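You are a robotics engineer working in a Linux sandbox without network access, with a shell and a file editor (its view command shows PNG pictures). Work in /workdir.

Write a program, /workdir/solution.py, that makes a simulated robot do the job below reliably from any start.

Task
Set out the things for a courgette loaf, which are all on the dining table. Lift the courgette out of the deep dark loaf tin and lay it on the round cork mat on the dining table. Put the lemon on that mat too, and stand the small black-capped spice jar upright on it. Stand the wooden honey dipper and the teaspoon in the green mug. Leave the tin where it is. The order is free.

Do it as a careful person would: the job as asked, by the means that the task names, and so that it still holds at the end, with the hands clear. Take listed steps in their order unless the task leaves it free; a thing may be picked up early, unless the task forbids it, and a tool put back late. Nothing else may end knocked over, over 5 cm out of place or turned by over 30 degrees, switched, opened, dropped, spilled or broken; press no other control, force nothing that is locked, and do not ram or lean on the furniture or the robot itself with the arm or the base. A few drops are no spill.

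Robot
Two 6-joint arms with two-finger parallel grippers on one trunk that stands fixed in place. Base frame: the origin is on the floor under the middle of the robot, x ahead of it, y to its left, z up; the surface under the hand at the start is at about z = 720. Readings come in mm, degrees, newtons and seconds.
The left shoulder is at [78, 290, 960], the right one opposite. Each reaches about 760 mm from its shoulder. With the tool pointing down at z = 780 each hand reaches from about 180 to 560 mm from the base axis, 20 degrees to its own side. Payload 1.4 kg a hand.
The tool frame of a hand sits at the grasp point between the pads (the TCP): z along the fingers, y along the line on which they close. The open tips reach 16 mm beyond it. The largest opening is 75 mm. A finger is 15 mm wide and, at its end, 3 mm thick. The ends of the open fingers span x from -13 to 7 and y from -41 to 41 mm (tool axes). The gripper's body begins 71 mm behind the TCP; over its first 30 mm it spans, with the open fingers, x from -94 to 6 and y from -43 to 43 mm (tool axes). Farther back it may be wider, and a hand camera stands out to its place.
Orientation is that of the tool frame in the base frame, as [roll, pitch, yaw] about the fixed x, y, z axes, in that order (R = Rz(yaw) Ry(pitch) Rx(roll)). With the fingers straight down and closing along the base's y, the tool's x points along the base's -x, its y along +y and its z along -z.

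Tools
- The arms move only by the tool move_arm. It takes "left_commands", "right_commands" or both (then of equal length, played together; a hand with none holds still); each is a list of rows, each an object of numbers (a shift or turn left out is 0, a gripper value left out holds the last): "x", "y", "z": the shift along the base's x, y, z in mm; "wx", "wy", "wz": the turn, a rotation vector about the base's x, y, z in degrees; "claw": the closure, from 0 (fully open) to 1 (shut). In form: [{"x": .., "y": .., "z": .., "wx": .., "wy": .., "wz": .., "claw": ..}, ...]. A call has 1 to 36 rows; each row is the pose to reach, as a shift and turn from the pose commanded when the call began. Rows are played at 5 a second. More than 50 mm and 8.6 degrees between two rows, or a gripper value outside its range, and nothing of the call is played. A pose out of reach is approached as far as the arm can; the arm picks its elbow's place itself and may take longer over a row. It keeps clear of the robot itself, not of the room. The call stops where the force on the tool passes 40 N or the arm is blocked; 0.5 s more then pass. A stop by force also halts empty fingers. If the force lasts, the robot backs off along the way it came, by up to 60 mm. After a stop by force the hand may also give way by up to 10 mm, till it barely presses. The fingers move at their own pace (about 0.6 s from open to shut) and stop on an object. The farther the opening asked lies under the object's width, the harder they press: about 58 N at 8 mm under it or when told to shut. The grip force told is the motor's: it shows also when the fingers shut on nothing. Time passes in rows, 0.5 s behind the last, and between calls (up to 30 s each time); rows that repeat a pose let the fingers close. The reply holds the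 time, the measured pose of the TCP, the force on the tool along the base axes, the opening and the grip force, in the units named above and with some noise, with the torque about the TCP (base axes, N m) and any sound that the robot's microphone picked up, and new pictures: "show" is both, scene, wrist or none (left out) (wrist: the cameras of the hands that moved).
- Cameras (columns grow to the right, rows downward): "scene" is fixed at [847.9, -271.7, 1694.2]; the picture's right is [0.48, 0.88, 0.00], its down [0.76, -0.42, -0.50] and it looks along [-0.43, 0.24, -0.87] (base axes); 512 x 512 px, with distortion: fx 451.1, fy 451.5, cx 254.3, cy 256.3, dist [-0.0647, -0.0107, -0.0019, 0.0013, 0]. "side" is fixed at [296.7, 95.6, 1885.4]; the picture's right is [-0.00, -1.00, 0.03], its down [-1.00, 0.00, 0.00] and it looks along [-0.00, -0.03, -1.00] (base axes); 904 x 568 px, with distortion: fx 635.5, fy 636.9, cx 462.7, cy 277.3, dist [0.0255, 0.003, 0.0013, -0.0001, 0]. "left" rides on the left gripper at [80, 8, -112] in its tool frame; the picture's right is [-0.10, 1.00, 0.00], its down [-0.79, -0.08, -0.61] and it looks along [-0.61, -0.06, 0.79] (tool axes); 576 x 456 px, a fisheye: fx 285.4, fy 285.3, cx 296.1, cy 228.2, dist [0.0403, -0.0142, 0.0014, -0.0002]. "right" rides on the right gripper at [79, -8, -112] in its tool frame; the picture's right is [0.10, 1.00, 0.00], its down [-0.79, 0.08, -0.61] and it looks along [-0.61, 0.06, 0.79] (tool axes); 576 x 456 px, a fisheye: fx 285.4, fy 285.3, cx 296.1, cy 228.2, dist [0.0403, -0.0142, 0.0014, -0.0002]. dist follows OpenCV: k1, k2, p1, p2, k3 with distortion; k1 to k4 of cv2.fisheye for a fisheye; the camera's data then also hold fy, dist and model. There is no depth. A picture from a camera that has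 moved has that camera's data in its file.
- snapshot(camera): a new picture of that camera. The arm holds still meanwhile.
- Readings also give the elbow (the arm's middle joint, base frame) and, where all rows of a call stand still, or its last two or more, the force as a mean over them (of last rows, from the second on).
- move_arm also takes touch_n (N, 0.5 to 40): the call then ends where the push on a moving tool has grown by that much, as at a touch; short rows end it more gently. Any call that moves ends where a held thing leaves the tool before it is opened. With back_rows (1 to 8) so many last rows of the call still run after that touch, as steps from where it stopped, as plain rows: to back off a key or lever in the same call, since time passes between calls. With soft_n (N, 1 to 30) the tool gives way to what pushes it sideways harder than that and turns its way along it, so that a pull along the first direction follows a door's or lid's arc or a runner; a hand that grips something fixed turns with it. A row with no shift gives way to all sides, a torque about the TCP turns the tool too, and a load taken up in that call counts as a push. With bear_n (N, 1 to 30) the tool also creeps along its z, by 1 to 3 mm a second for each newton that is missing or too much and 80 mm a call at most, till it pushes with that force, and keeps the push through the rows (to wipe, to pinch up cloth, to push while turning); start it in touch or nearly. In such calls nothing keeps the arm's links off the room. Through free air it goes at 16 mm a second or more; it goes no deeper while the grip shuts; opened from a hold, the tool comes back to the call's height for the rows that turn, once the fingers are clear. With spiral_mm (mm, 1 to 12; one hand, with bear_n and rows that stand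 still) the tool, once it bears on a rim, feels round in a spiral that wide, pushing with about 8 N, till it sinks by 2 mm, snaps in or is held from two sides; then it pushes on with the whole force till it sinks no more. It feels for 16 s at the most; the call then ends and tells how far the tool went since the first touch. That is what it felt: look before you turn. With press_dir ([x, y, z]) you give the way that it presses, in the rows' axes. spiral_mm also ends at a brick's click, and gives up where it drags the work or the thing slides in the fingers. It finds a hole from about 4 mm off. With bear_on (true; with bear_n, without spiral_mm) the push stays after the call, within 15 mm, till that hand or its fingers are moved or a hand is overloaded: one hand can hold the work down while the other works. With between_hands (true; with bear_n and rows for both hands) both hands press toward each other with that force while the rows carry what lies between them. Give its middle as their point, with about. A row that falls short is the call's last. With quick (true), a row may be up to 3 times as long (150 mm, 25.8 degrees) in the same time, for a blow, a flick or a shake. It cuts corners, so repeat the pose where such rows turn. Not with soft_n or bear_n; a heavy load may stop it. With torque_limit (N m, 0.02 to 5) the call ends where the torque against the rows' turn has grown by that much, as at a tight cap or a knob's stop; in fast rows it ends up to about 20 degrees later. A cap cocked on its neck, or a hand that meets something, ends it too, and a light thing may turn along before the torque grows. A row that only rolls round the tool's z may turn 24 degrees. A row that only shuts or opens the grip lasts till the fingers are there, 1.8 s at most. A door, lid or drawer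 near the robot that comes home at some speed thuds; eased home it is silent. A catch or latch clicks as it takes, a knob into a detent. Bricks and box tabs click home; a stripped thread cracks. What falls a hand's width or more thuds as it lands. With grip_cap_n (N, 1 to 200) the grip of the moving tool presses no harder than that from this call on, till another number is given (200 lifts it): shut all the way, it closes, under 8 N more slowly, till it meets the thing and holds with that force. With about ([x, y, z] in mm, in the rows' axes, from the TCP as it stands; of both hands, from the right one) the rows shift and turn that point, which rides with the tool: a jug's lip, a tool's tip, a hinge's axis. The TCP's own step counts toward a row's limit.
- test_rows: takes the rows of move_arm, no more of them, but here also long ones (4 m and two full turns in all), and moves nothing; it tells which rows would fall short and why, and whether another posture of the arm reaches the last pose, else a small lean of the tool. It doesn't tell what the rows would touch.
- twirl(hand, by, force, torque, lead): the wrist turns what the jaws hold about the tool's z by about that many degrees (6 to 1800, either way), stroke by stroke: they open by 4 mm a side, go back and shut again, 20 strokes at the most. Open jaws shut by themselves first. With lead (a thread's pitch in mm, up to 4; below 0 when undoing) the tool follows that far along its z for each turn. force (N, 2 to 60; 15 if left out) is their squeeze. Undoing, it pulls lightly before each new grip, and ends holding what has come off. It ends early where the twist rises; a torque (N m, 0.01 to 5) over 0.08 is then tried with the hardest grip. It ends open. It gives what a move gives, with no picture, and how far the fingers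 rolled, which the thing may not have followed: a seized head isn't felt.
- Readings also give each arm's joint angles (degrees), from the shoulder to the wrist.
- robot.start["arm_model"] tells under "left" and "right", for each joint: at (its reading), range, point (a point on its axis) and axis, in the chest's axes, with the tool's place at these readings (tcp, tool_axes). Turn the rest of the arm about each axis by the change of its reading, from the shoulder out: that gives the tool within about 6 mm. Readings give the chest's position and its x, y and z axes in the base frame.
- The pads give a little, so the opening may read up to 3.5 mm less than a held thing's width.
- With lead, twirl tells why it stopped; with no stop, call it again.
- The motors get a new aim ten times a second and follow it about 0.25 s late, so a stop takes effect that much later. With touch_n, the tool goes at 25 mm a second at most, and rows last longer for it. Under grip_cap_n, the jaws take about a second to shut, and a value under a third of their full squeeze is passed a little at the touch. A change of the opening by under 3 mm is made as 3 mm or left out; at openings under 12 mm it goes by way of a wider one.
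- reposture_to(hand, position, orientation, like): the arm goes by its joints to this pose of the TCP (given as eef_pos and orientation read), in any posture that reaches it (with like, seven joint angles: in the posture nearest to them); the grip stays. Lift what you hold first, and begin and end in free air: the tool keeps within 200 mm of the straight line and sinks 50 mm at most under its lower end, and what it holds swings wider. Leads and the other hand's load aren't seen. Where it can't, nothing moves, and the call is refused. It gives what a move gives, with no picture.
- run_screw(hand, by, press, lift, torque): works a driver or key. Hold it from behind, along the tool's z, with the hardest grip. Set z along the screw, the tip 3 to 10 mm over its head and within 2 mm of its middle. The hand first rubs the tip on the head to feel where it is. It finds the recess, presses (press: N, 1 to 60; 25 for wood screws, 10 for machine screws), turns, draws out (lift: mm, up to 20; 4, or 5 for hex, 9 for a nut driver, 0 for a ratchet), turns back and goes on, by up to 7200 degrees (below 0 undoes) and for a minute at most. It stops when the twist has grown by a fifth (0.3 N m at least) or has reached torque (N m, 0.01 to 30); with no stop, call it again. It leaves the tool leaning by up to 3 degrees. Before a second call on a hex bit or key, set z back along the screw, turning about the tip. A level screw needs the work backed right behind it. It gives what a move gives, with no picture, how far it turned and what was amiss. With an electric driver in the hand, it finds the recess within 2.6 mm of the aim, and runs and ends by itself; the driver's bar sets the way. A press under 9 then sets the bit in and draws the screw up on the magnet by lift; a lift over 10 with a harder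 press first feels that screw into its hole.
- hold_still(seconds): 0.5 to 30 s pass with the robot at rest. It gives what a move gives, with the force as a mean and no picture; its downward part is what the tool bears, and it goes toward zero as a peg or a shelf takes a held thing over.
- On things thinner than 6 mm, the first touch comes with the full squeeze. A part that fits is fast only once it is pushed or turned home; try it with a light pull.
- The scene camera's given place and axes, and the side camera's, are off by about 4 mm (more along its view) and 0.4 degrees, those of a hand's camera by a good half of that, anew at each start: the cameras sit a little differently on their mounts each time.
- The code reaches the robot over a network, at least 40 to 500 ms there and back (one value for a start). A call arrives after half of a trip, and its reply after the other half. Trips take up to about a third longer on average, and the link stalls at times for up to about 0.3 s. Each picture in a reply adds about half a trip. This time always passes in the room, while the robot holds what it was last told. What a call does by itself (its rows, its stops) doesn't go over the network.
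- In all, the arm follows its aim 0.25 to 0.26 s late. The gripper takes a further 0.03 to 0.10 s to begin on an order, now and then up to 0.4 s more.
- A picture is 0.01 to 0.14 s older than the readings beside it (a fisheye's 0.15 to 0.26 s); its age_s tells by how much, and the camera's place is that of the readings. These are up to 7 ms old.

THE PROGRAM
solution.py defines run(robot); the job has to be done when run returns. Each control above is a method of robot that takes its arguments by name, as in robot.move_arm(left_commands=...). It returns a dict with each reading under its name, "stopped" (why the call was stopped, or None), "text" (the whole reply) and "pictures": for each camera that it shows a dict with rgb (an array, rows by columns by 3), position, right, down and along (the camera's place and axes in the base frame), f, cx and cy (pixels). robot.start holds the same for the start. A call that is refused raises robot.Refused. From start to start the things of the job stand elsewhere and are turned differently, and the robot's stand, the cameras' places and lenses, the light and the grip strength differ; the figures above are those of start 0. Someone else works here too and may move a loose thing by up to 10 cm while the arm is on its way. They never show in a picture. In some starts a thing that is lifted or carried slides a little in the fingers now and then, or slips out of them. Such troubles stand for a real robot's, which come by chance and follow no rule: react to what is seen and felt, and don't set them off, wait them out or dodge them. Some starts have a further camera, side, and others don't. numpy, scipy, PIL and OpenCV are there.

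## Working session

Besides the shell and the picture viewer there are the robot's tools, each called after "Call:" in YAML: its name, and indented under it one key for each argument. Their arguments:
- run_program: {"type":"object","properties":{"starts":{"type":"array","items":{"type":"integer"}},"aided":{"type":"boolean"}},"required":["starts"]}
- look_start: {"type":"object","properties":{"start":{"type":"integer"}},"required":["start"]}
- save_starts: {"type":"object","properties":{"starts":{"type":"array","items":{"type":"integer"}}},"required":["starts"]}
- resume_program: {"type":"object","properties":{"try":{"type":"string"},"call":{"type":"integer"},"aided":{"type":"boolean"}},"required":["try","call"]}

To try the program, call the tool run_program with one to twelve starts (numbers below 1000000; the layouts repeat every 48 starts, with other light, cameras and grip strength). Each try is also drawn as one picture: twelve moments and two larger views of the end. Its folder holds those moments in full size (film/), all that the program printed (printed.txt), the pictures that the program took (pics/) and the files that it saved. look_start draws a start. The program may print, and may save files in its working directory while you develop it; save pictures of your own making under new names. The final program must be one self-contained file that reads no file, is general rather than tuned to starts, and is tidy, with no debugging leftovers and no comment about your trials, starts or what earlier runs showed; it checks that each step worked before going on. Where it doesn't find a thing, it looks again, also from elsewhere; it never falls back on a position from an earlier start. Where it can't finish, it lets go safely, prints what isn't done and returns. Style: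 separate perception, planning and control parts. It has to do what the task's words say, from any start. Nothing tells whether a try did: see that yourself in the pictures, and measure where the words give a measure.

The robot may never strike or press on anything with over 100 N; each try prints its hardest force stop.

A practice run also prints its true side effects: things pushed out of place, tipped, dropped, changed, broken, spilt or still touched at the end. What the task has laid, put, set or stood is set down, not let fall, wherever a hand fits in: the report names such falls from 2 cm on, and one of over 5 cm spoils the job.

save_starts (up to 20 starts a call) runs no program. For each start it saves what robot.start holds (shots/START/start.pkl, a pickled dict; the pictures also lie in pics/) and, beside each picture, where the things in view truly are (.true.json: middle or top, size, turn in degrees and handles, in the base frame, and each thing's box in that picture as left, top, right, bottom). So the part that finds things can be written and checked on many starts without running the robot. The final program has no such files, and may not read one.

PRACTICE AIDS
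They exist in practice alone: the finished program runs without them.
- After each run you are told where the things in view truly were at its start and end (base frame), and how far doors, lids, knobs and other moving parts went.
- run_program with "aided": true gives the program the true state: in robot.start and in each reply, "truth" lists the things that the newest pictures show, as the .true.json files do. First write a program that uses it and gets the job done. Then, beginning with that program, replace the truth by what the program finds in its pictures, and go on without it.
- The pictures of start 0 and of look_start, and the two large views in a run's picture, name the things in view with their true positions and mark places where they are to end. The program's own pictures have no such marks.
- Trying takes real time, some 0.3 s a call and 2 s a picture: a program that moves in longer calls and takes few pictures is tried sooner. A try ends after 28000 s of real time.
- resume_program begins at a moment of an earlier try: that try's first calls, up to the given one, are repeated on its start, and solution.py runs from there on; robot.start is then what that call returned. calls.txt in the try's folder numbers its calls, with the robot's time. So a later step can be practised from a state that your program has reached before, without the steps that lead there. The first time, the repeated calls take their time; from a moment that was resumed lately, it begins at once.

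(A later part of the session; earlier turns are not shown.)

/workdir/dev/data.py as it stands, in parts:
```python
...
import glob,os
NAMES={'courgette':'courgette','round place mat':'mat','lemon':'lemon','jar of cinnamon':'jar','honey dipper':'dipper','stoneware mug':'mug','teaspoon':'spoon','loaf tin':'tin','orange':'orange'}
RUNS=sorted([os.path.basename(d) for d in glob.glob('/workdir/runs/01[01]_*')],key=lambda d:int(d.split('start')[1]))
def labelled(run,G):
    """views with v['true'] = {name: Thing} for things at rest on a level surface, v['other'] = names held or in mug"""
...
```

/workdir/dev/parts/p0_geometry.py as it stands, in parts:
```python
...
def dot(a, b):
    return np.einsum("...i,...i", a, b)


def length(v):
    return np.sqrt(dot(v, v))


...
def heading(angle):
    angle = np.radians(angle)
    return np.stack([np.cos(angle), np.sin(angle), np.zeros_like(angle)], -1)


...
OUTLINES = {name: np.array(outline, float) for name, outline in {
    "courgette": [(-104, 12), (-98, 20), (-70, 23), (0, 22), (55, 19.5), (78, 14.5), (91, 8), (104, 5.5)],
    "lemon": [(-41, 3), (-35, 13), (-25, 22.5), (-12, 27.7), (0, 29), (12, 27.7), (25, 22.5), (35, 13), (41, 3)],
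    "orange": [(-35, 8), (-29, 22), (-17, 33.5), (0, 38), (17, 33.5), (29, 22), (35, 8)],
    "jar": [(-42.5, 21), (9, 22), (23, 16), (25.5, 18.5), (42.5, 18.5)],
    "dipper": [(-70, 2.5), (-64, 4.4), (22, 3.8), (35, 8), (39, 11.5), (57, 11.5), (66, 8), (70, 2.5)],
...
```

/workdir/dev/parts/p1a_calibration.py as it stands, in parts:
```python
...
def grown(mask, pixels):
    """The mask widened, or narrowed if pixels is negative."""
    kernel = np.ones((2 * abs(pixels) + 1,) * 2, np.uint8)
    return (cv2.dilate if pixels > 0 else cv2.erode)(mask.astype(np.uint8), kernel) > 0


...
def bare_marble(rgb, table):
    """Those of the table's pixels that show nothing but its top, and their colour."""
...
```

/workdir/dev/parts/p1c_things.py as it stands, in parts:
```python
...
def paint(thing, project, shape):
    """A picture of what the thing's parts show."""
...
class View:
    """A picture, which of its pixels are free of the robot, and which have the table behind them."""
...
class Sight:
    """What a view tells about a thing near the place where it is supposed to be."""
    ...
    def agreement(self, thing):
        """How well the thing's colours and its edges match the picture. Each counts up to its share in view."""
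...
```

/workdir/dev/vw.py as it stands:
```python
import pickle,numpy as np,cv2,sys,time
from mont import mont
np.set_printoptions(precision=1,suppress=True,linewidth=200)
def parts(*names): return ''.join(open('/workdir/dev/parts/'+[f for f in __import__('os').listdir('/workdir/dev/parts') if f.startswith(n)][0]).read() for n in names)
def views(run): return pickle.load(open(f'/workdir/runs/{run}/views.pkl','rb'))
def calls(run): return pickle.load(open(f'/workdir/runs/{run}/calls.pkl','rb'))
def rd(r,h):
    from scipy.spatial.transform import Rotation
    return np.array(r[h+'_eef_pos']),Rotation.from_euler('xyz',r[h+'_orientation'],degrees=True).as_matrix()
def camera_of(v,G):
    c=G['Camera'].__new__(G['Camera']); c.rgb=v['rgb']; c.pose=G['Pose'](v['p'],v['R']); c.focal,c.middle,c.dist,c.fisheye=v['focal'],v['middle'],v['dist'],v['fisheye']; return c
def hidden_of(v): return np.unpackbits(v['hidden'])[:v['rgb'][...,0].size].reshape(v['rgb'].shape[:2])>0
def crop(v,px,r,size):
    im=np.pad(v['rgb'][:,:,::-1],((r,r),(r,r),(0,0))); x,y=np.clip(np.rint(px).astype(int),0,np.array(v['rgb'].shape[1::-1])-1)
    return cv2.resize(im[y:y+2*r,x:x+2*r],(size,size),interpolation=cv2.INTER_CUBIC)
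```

View /workdir/dev/b.png

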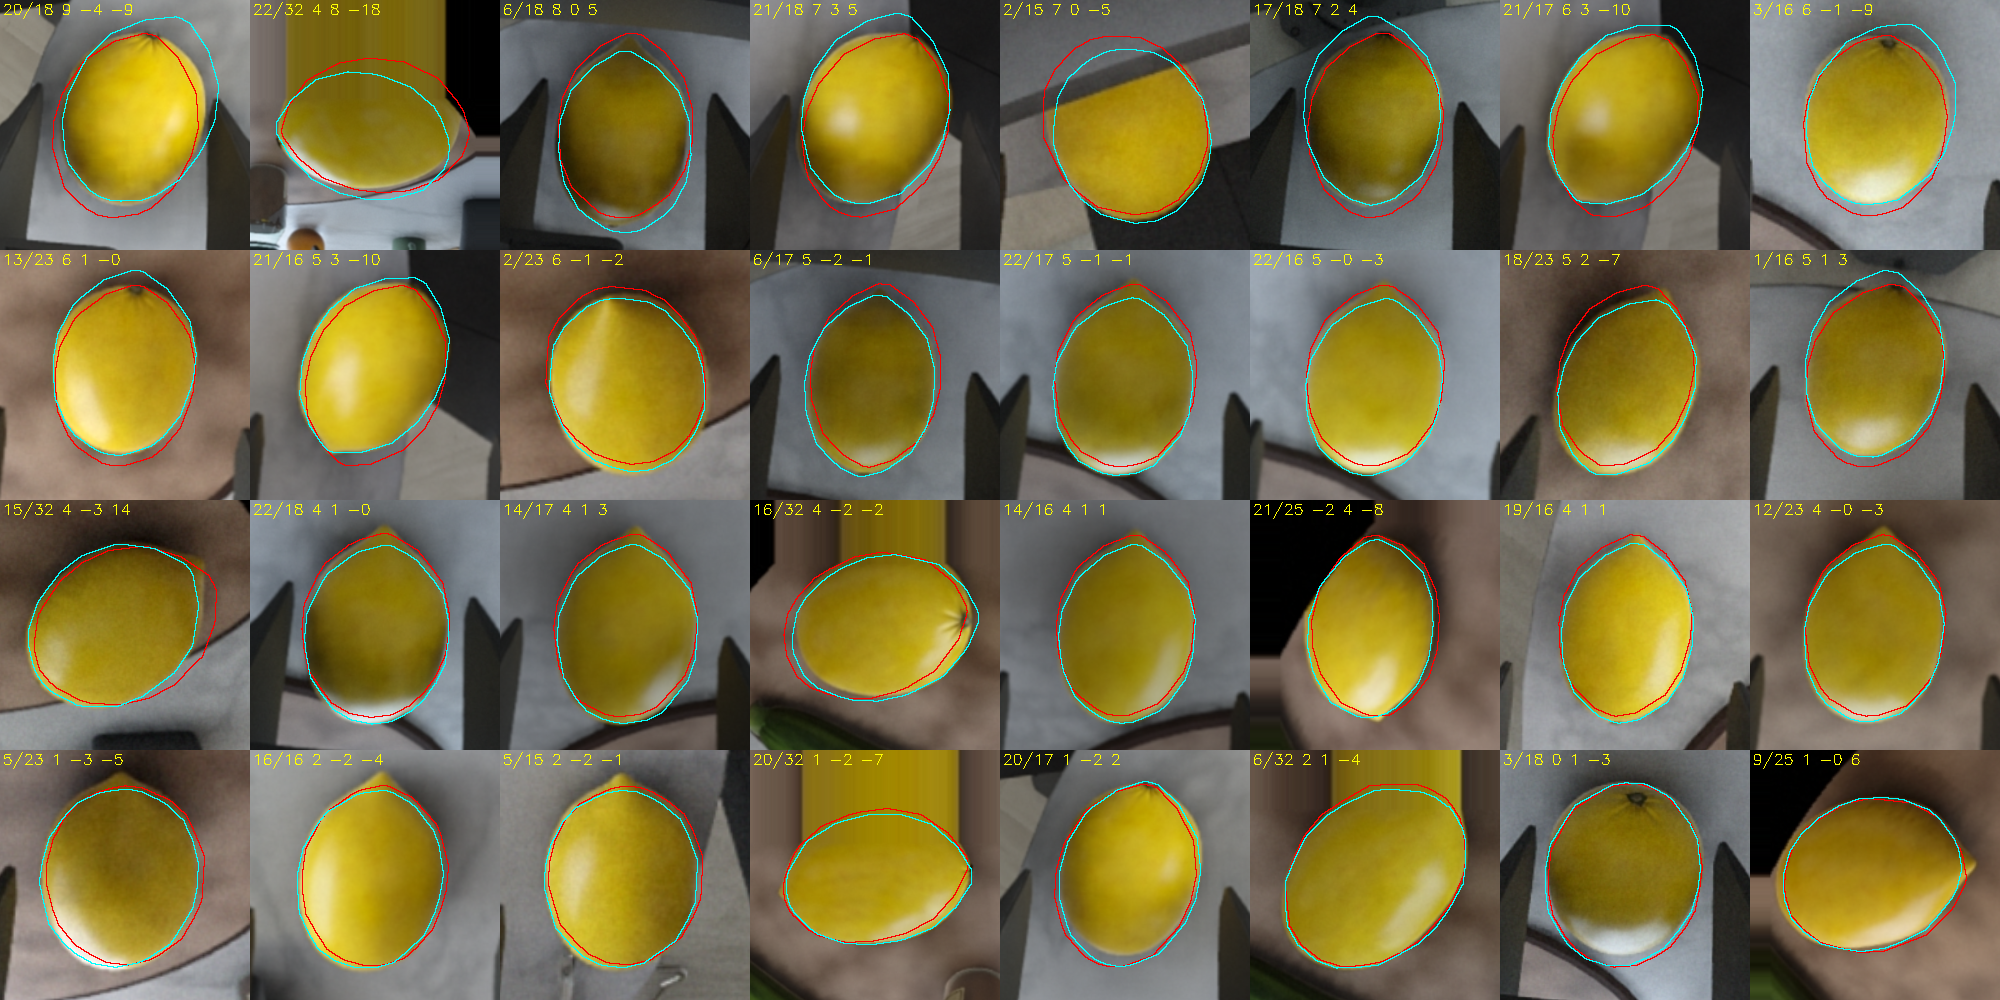

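View /workdir/dev/a.png

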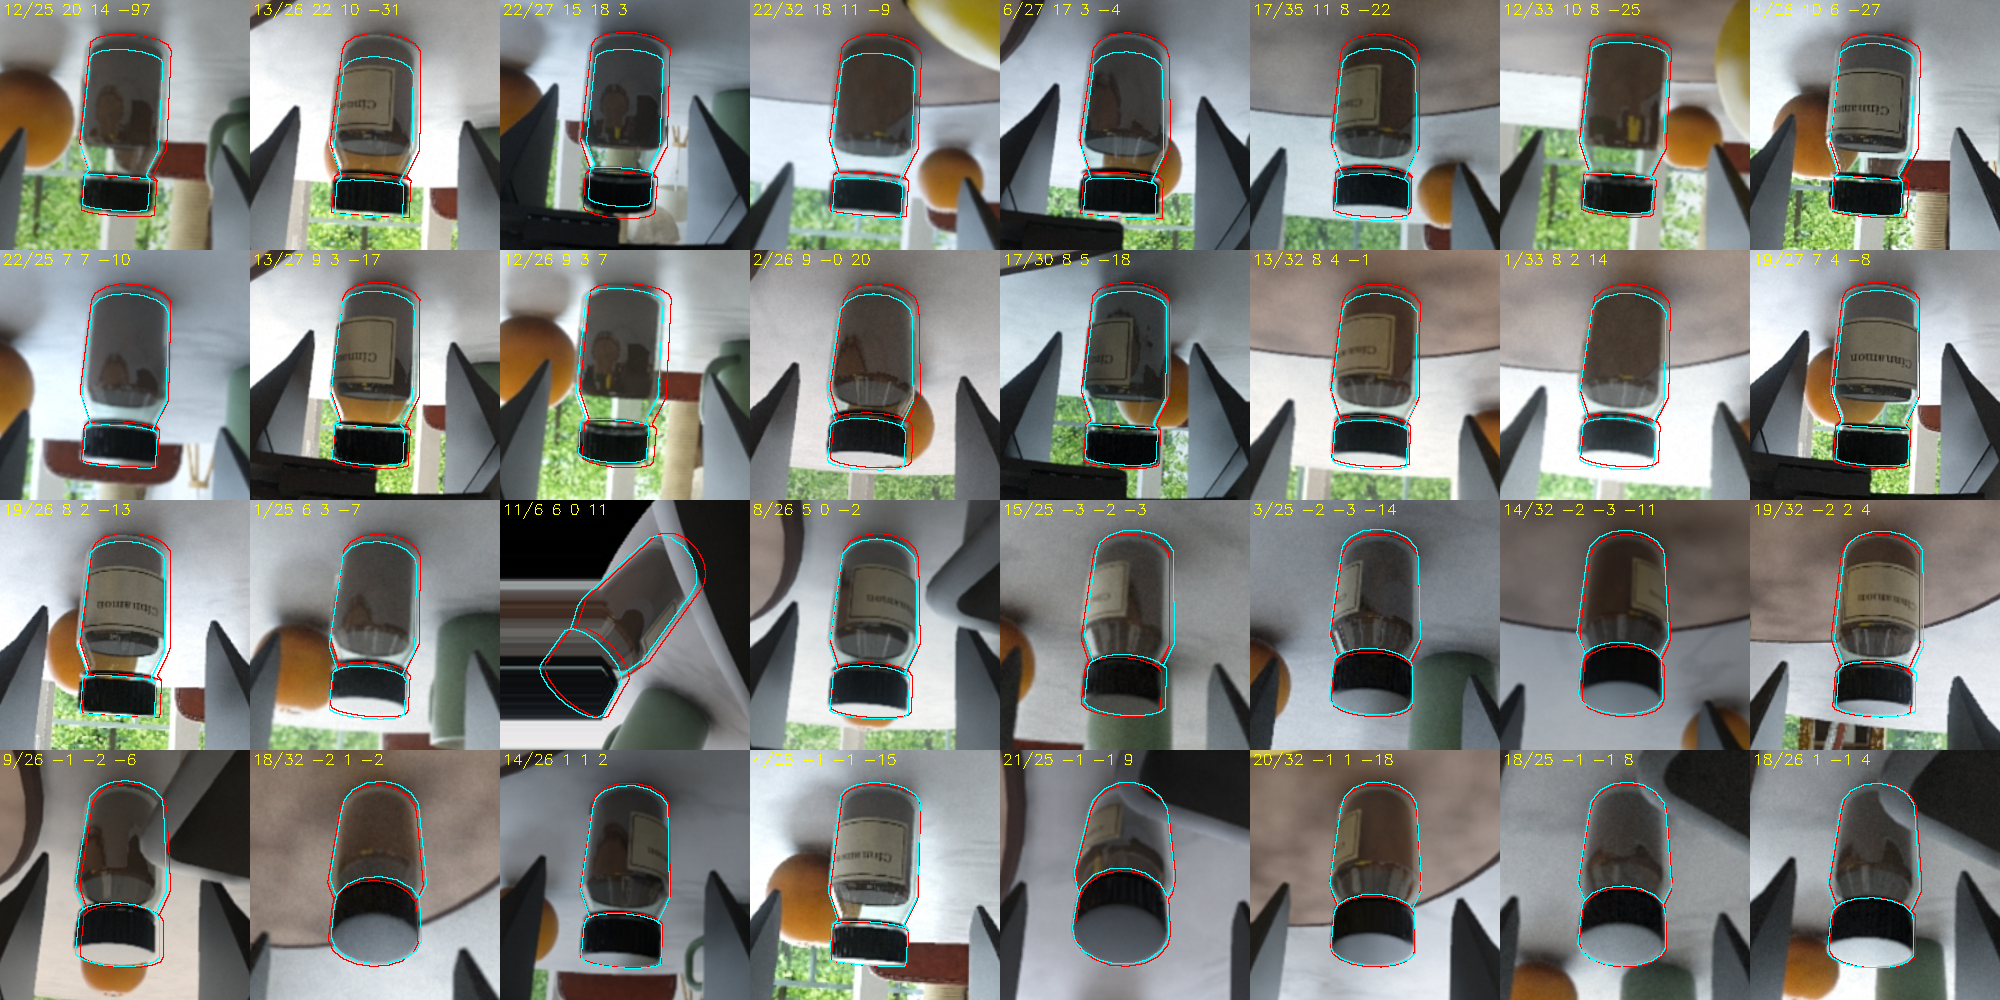

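```bash
cd /workdir/dev; cat > t41.py <<'E'
# fit outlines at truth poses
from data import *
exec(parts('p0','p1a','p1b','p1c_th'))
cv2.setNumThreads(1)
class Cal:
    def __init__(s,v): s.v=v
    def part(s,k): return s.v[k]
    def edge_room(s,xy): return s.v['table'][2]-length(xy-s.v['table'][:2])
names=sys.argv[1:]; S={n:[] for n in names}
for run in RUNS:
    V=labelled(run,globals())
    for i,v in enumerate(V):
        if v['held'] or v['name']=='scene': continue
        view=View(v['cam'],v['hid'],Cal(v)); P={o:paint(t,v['cam'].project,v['hid'].shape) for o,t in v['true'].items() if o!='mat'}
        view.white=bare_marble(v['cam'].rgb,view.marble&~(sum(p>0 for p in P.values())>0))[1]
        for name in names:
            if name not in P: continue
            th=v['true'][name]; cover=np.zeros(v['hid'].shape,bool); d=lambda t:length(t.centre-v['cam'].pose.p)
            if (P[name]>0).sum()<30 or name not in v['listed'] and name!='tin': continue
            for o,p in P.items():
                if o!=name and (d(v['true'][o])<d(th)) and name!='tin': cover|=(p>0)&((p!=HOLLOW)|(name!='courgette'))
            s=Sight(view,th,view.free&~grown(cover,2))
            if s.share>0.6 and s.sharpness>(.5 if name in('tin','mug','orange') else .75) and (name!='tin' or s.sharpness<1.1): S[name].append((s,th))
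ring = heading(np.arange(16) * 22.5)[:, [2, 0, 1]]
def lathe(o,lab=COLOURED):
    r=[a*X+b*ring for a,b in o]; return [(lab,np.vstack(p)) for p in zip(r,r[1:])]
def build(name,p):
    if name=='jar': return lathe([(p[0],p[1]),(p[2],p[1])],PLAIN)+lathe([(p[3],p[4]),(p[5],p[4])])
    if name=='mug':
        knots=np.array([(p[4],36,0),(p[5],p[6],0),(p[7],p[8],0),(p[9],p[10],0),(p[11],p[12],0),(p[13],36,0)]); k=knots[:,None]+p[14]*np.vstack([np.eye(3),-np.eye(3)])
        return lathe([(-44,p[0]),(-38,p[1]),(p[15],p[2])])+[(COLOURED,np.vstack(q)) for q in zip(k,k[1:])]+[(HOLLOW,p[15]*X+p[3]*ring)]
    if name=='tin':
        def slices(*levels):
            cuts=np.array([-1,-.92,-.3,.3,.92,1]); ro=np.where(abs(cuts)==1,p[8]/100,1.)
            se=[[(c*x,s*w*y,z) for x,y,z in levels for s in(-1,1)] for c,w in zip(cuts,ro)]; return [np.vstack(q) for q in zip(se,se[1:])]
        return [(COLOURED,q) for q in slices((p[0],p[1],-35),(p[2]+2,p[3]+2,p[6]))]+[(RIM,q) for q in slices((p[4],p[5],p[6]),(p[4],p[5],p[7]))]+[(HOLLOW,q) for q in slices((p[2],p[3],p[6]))]
    o=OUTLINES[name].copy(); o[:,1]=p[:len(o)]; o[[0,-1],0]=p[len(o):len(o)+2]
    if name=='spoon':
        r=[(a*X+b*ring)*[1,1,.3]+np.interp(a,[-70,-48,20,47],p[-4:])*Z for a,b in o]; return [(COLOURED,np.vstack(q)) for q in zip(r,r[1:])]
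    if name in('courgette',): return [(l,q+[0,0,p[-1]]) for l,q in lathe(o)]
    return lathe(o)
for name in names:
    p={'jar':[-40,20,12,26,18,42.5],'mug':[36,37.5,38,34.5,28,26,60,10,71,-8,71,-22,60,-22,5.5,44],'tin':[102,44,115,55,125,65,35,31,85]}.get(name)
    if p is None: o=OUTLINES[name]; p=[*o[:,1],o[0,0],o[-1,0]]+{'spoon':[-3,-5,4,0],'courgette':[0]}.get(name,[])
    p=np.array(p,float); SS=S[name][::max(len(S[name])//110,1)]
    def f(p):
        PIECES[name]=build(name,p); CORNERS[name]=np.vstack([q for _,q in PIECES[name]])
        return np.mean([np.dot(s.agreement(t),(0 if name in('tin','jar') else .3,1)) for s,t in SS])
    best=f0=f(p); p0=p.copy()
    for step in (2,2,1,1,.5):
        for k in range(len(p)):
            for sg in (1,-1):
                q=p.copy(); q[k]+=sg*step; v=f(q)
                if v>best+3e-4: best,p=v,q; break
    print(name,len(SS),round(f0,3),round(best,3),'\n  ',p0,'\n  ',p,flush=True)
E
export OMP_NUM_THREADS=1; time (python3 t41.py jar mug tin orange & python3 t41.py lemon courgette dipper spoon; wait)
```

```text
jar 113 0.244 0.328 
   [-40.   20.   12.   26.   18.   42.5] 
   [-39.5  18.   10.   24.   17.5  41.5]
lemon 115 0.563 0.662 
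   [  3.   13.   22.5  27.7  29.   27.7  22.5  13.    3.  -41.   41. ] 
   [  2.    9.   19.   25.2  27.   27.2  23.5  15.    3.  -41.   41. ]
courgette 155 0.533 0.553 
   [  12.    20.    23.    22.    19.5   14.5    8.     5.5 -104.   104.     0. ] 
   [  10.    18.5   23.    20.    18.    14.5    9.     3.5 -102.   103.     0. ]
dipper 70 0.507 0.574 
   [  2.5   4.4   3.8   8.   11.5  11.5   8.    2.5 -70.   70. ] 
   [  0.5   2.9   2.3   7.    9.5  10.5   4.    0.5 -69.   66. ]
mug 170 0.433 0.481 
   [ 36.   37.5  38.   34.5  28.   26.   60.   10.   71.   -8.   71.  -22.   60.  -22.    5.5  44. ] 
   [ 33.   33.5  37.5  36.5  30.   28.   62.   14.   71.  -10.   69.  -22.   60.  -24.    4.5  44.5]
tin 74 0.254 0.311 
   [102.  44. 115.  55. 125.  65.  35.  31.  85.] 
   [106.   45.  115.   54.5 122.5  58.5  35.   28.   88. ]
spoon 132 0.297 0.33 
   [  3.    4.4   2.3   3.   10.5  14.5  11.    3.  -70.   70.   -3.   -5.    4.    0. ] 
   [  2.    3.4   1.3   8.   11.5  14.5  11.    5.  -68.   70.   -4.   -5.    7.   -2. ]
orange 85 0.583 0.633 
   [  8.   22.   33.5  38.   33.5  22.    8.  -35.   35. ] 
   [ 10.   22.   32.5  36.5  31.5  17.    4.  -35.   34.5]
real	1m2.042s
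user	2m0.405s
sys	0m2.400s
```

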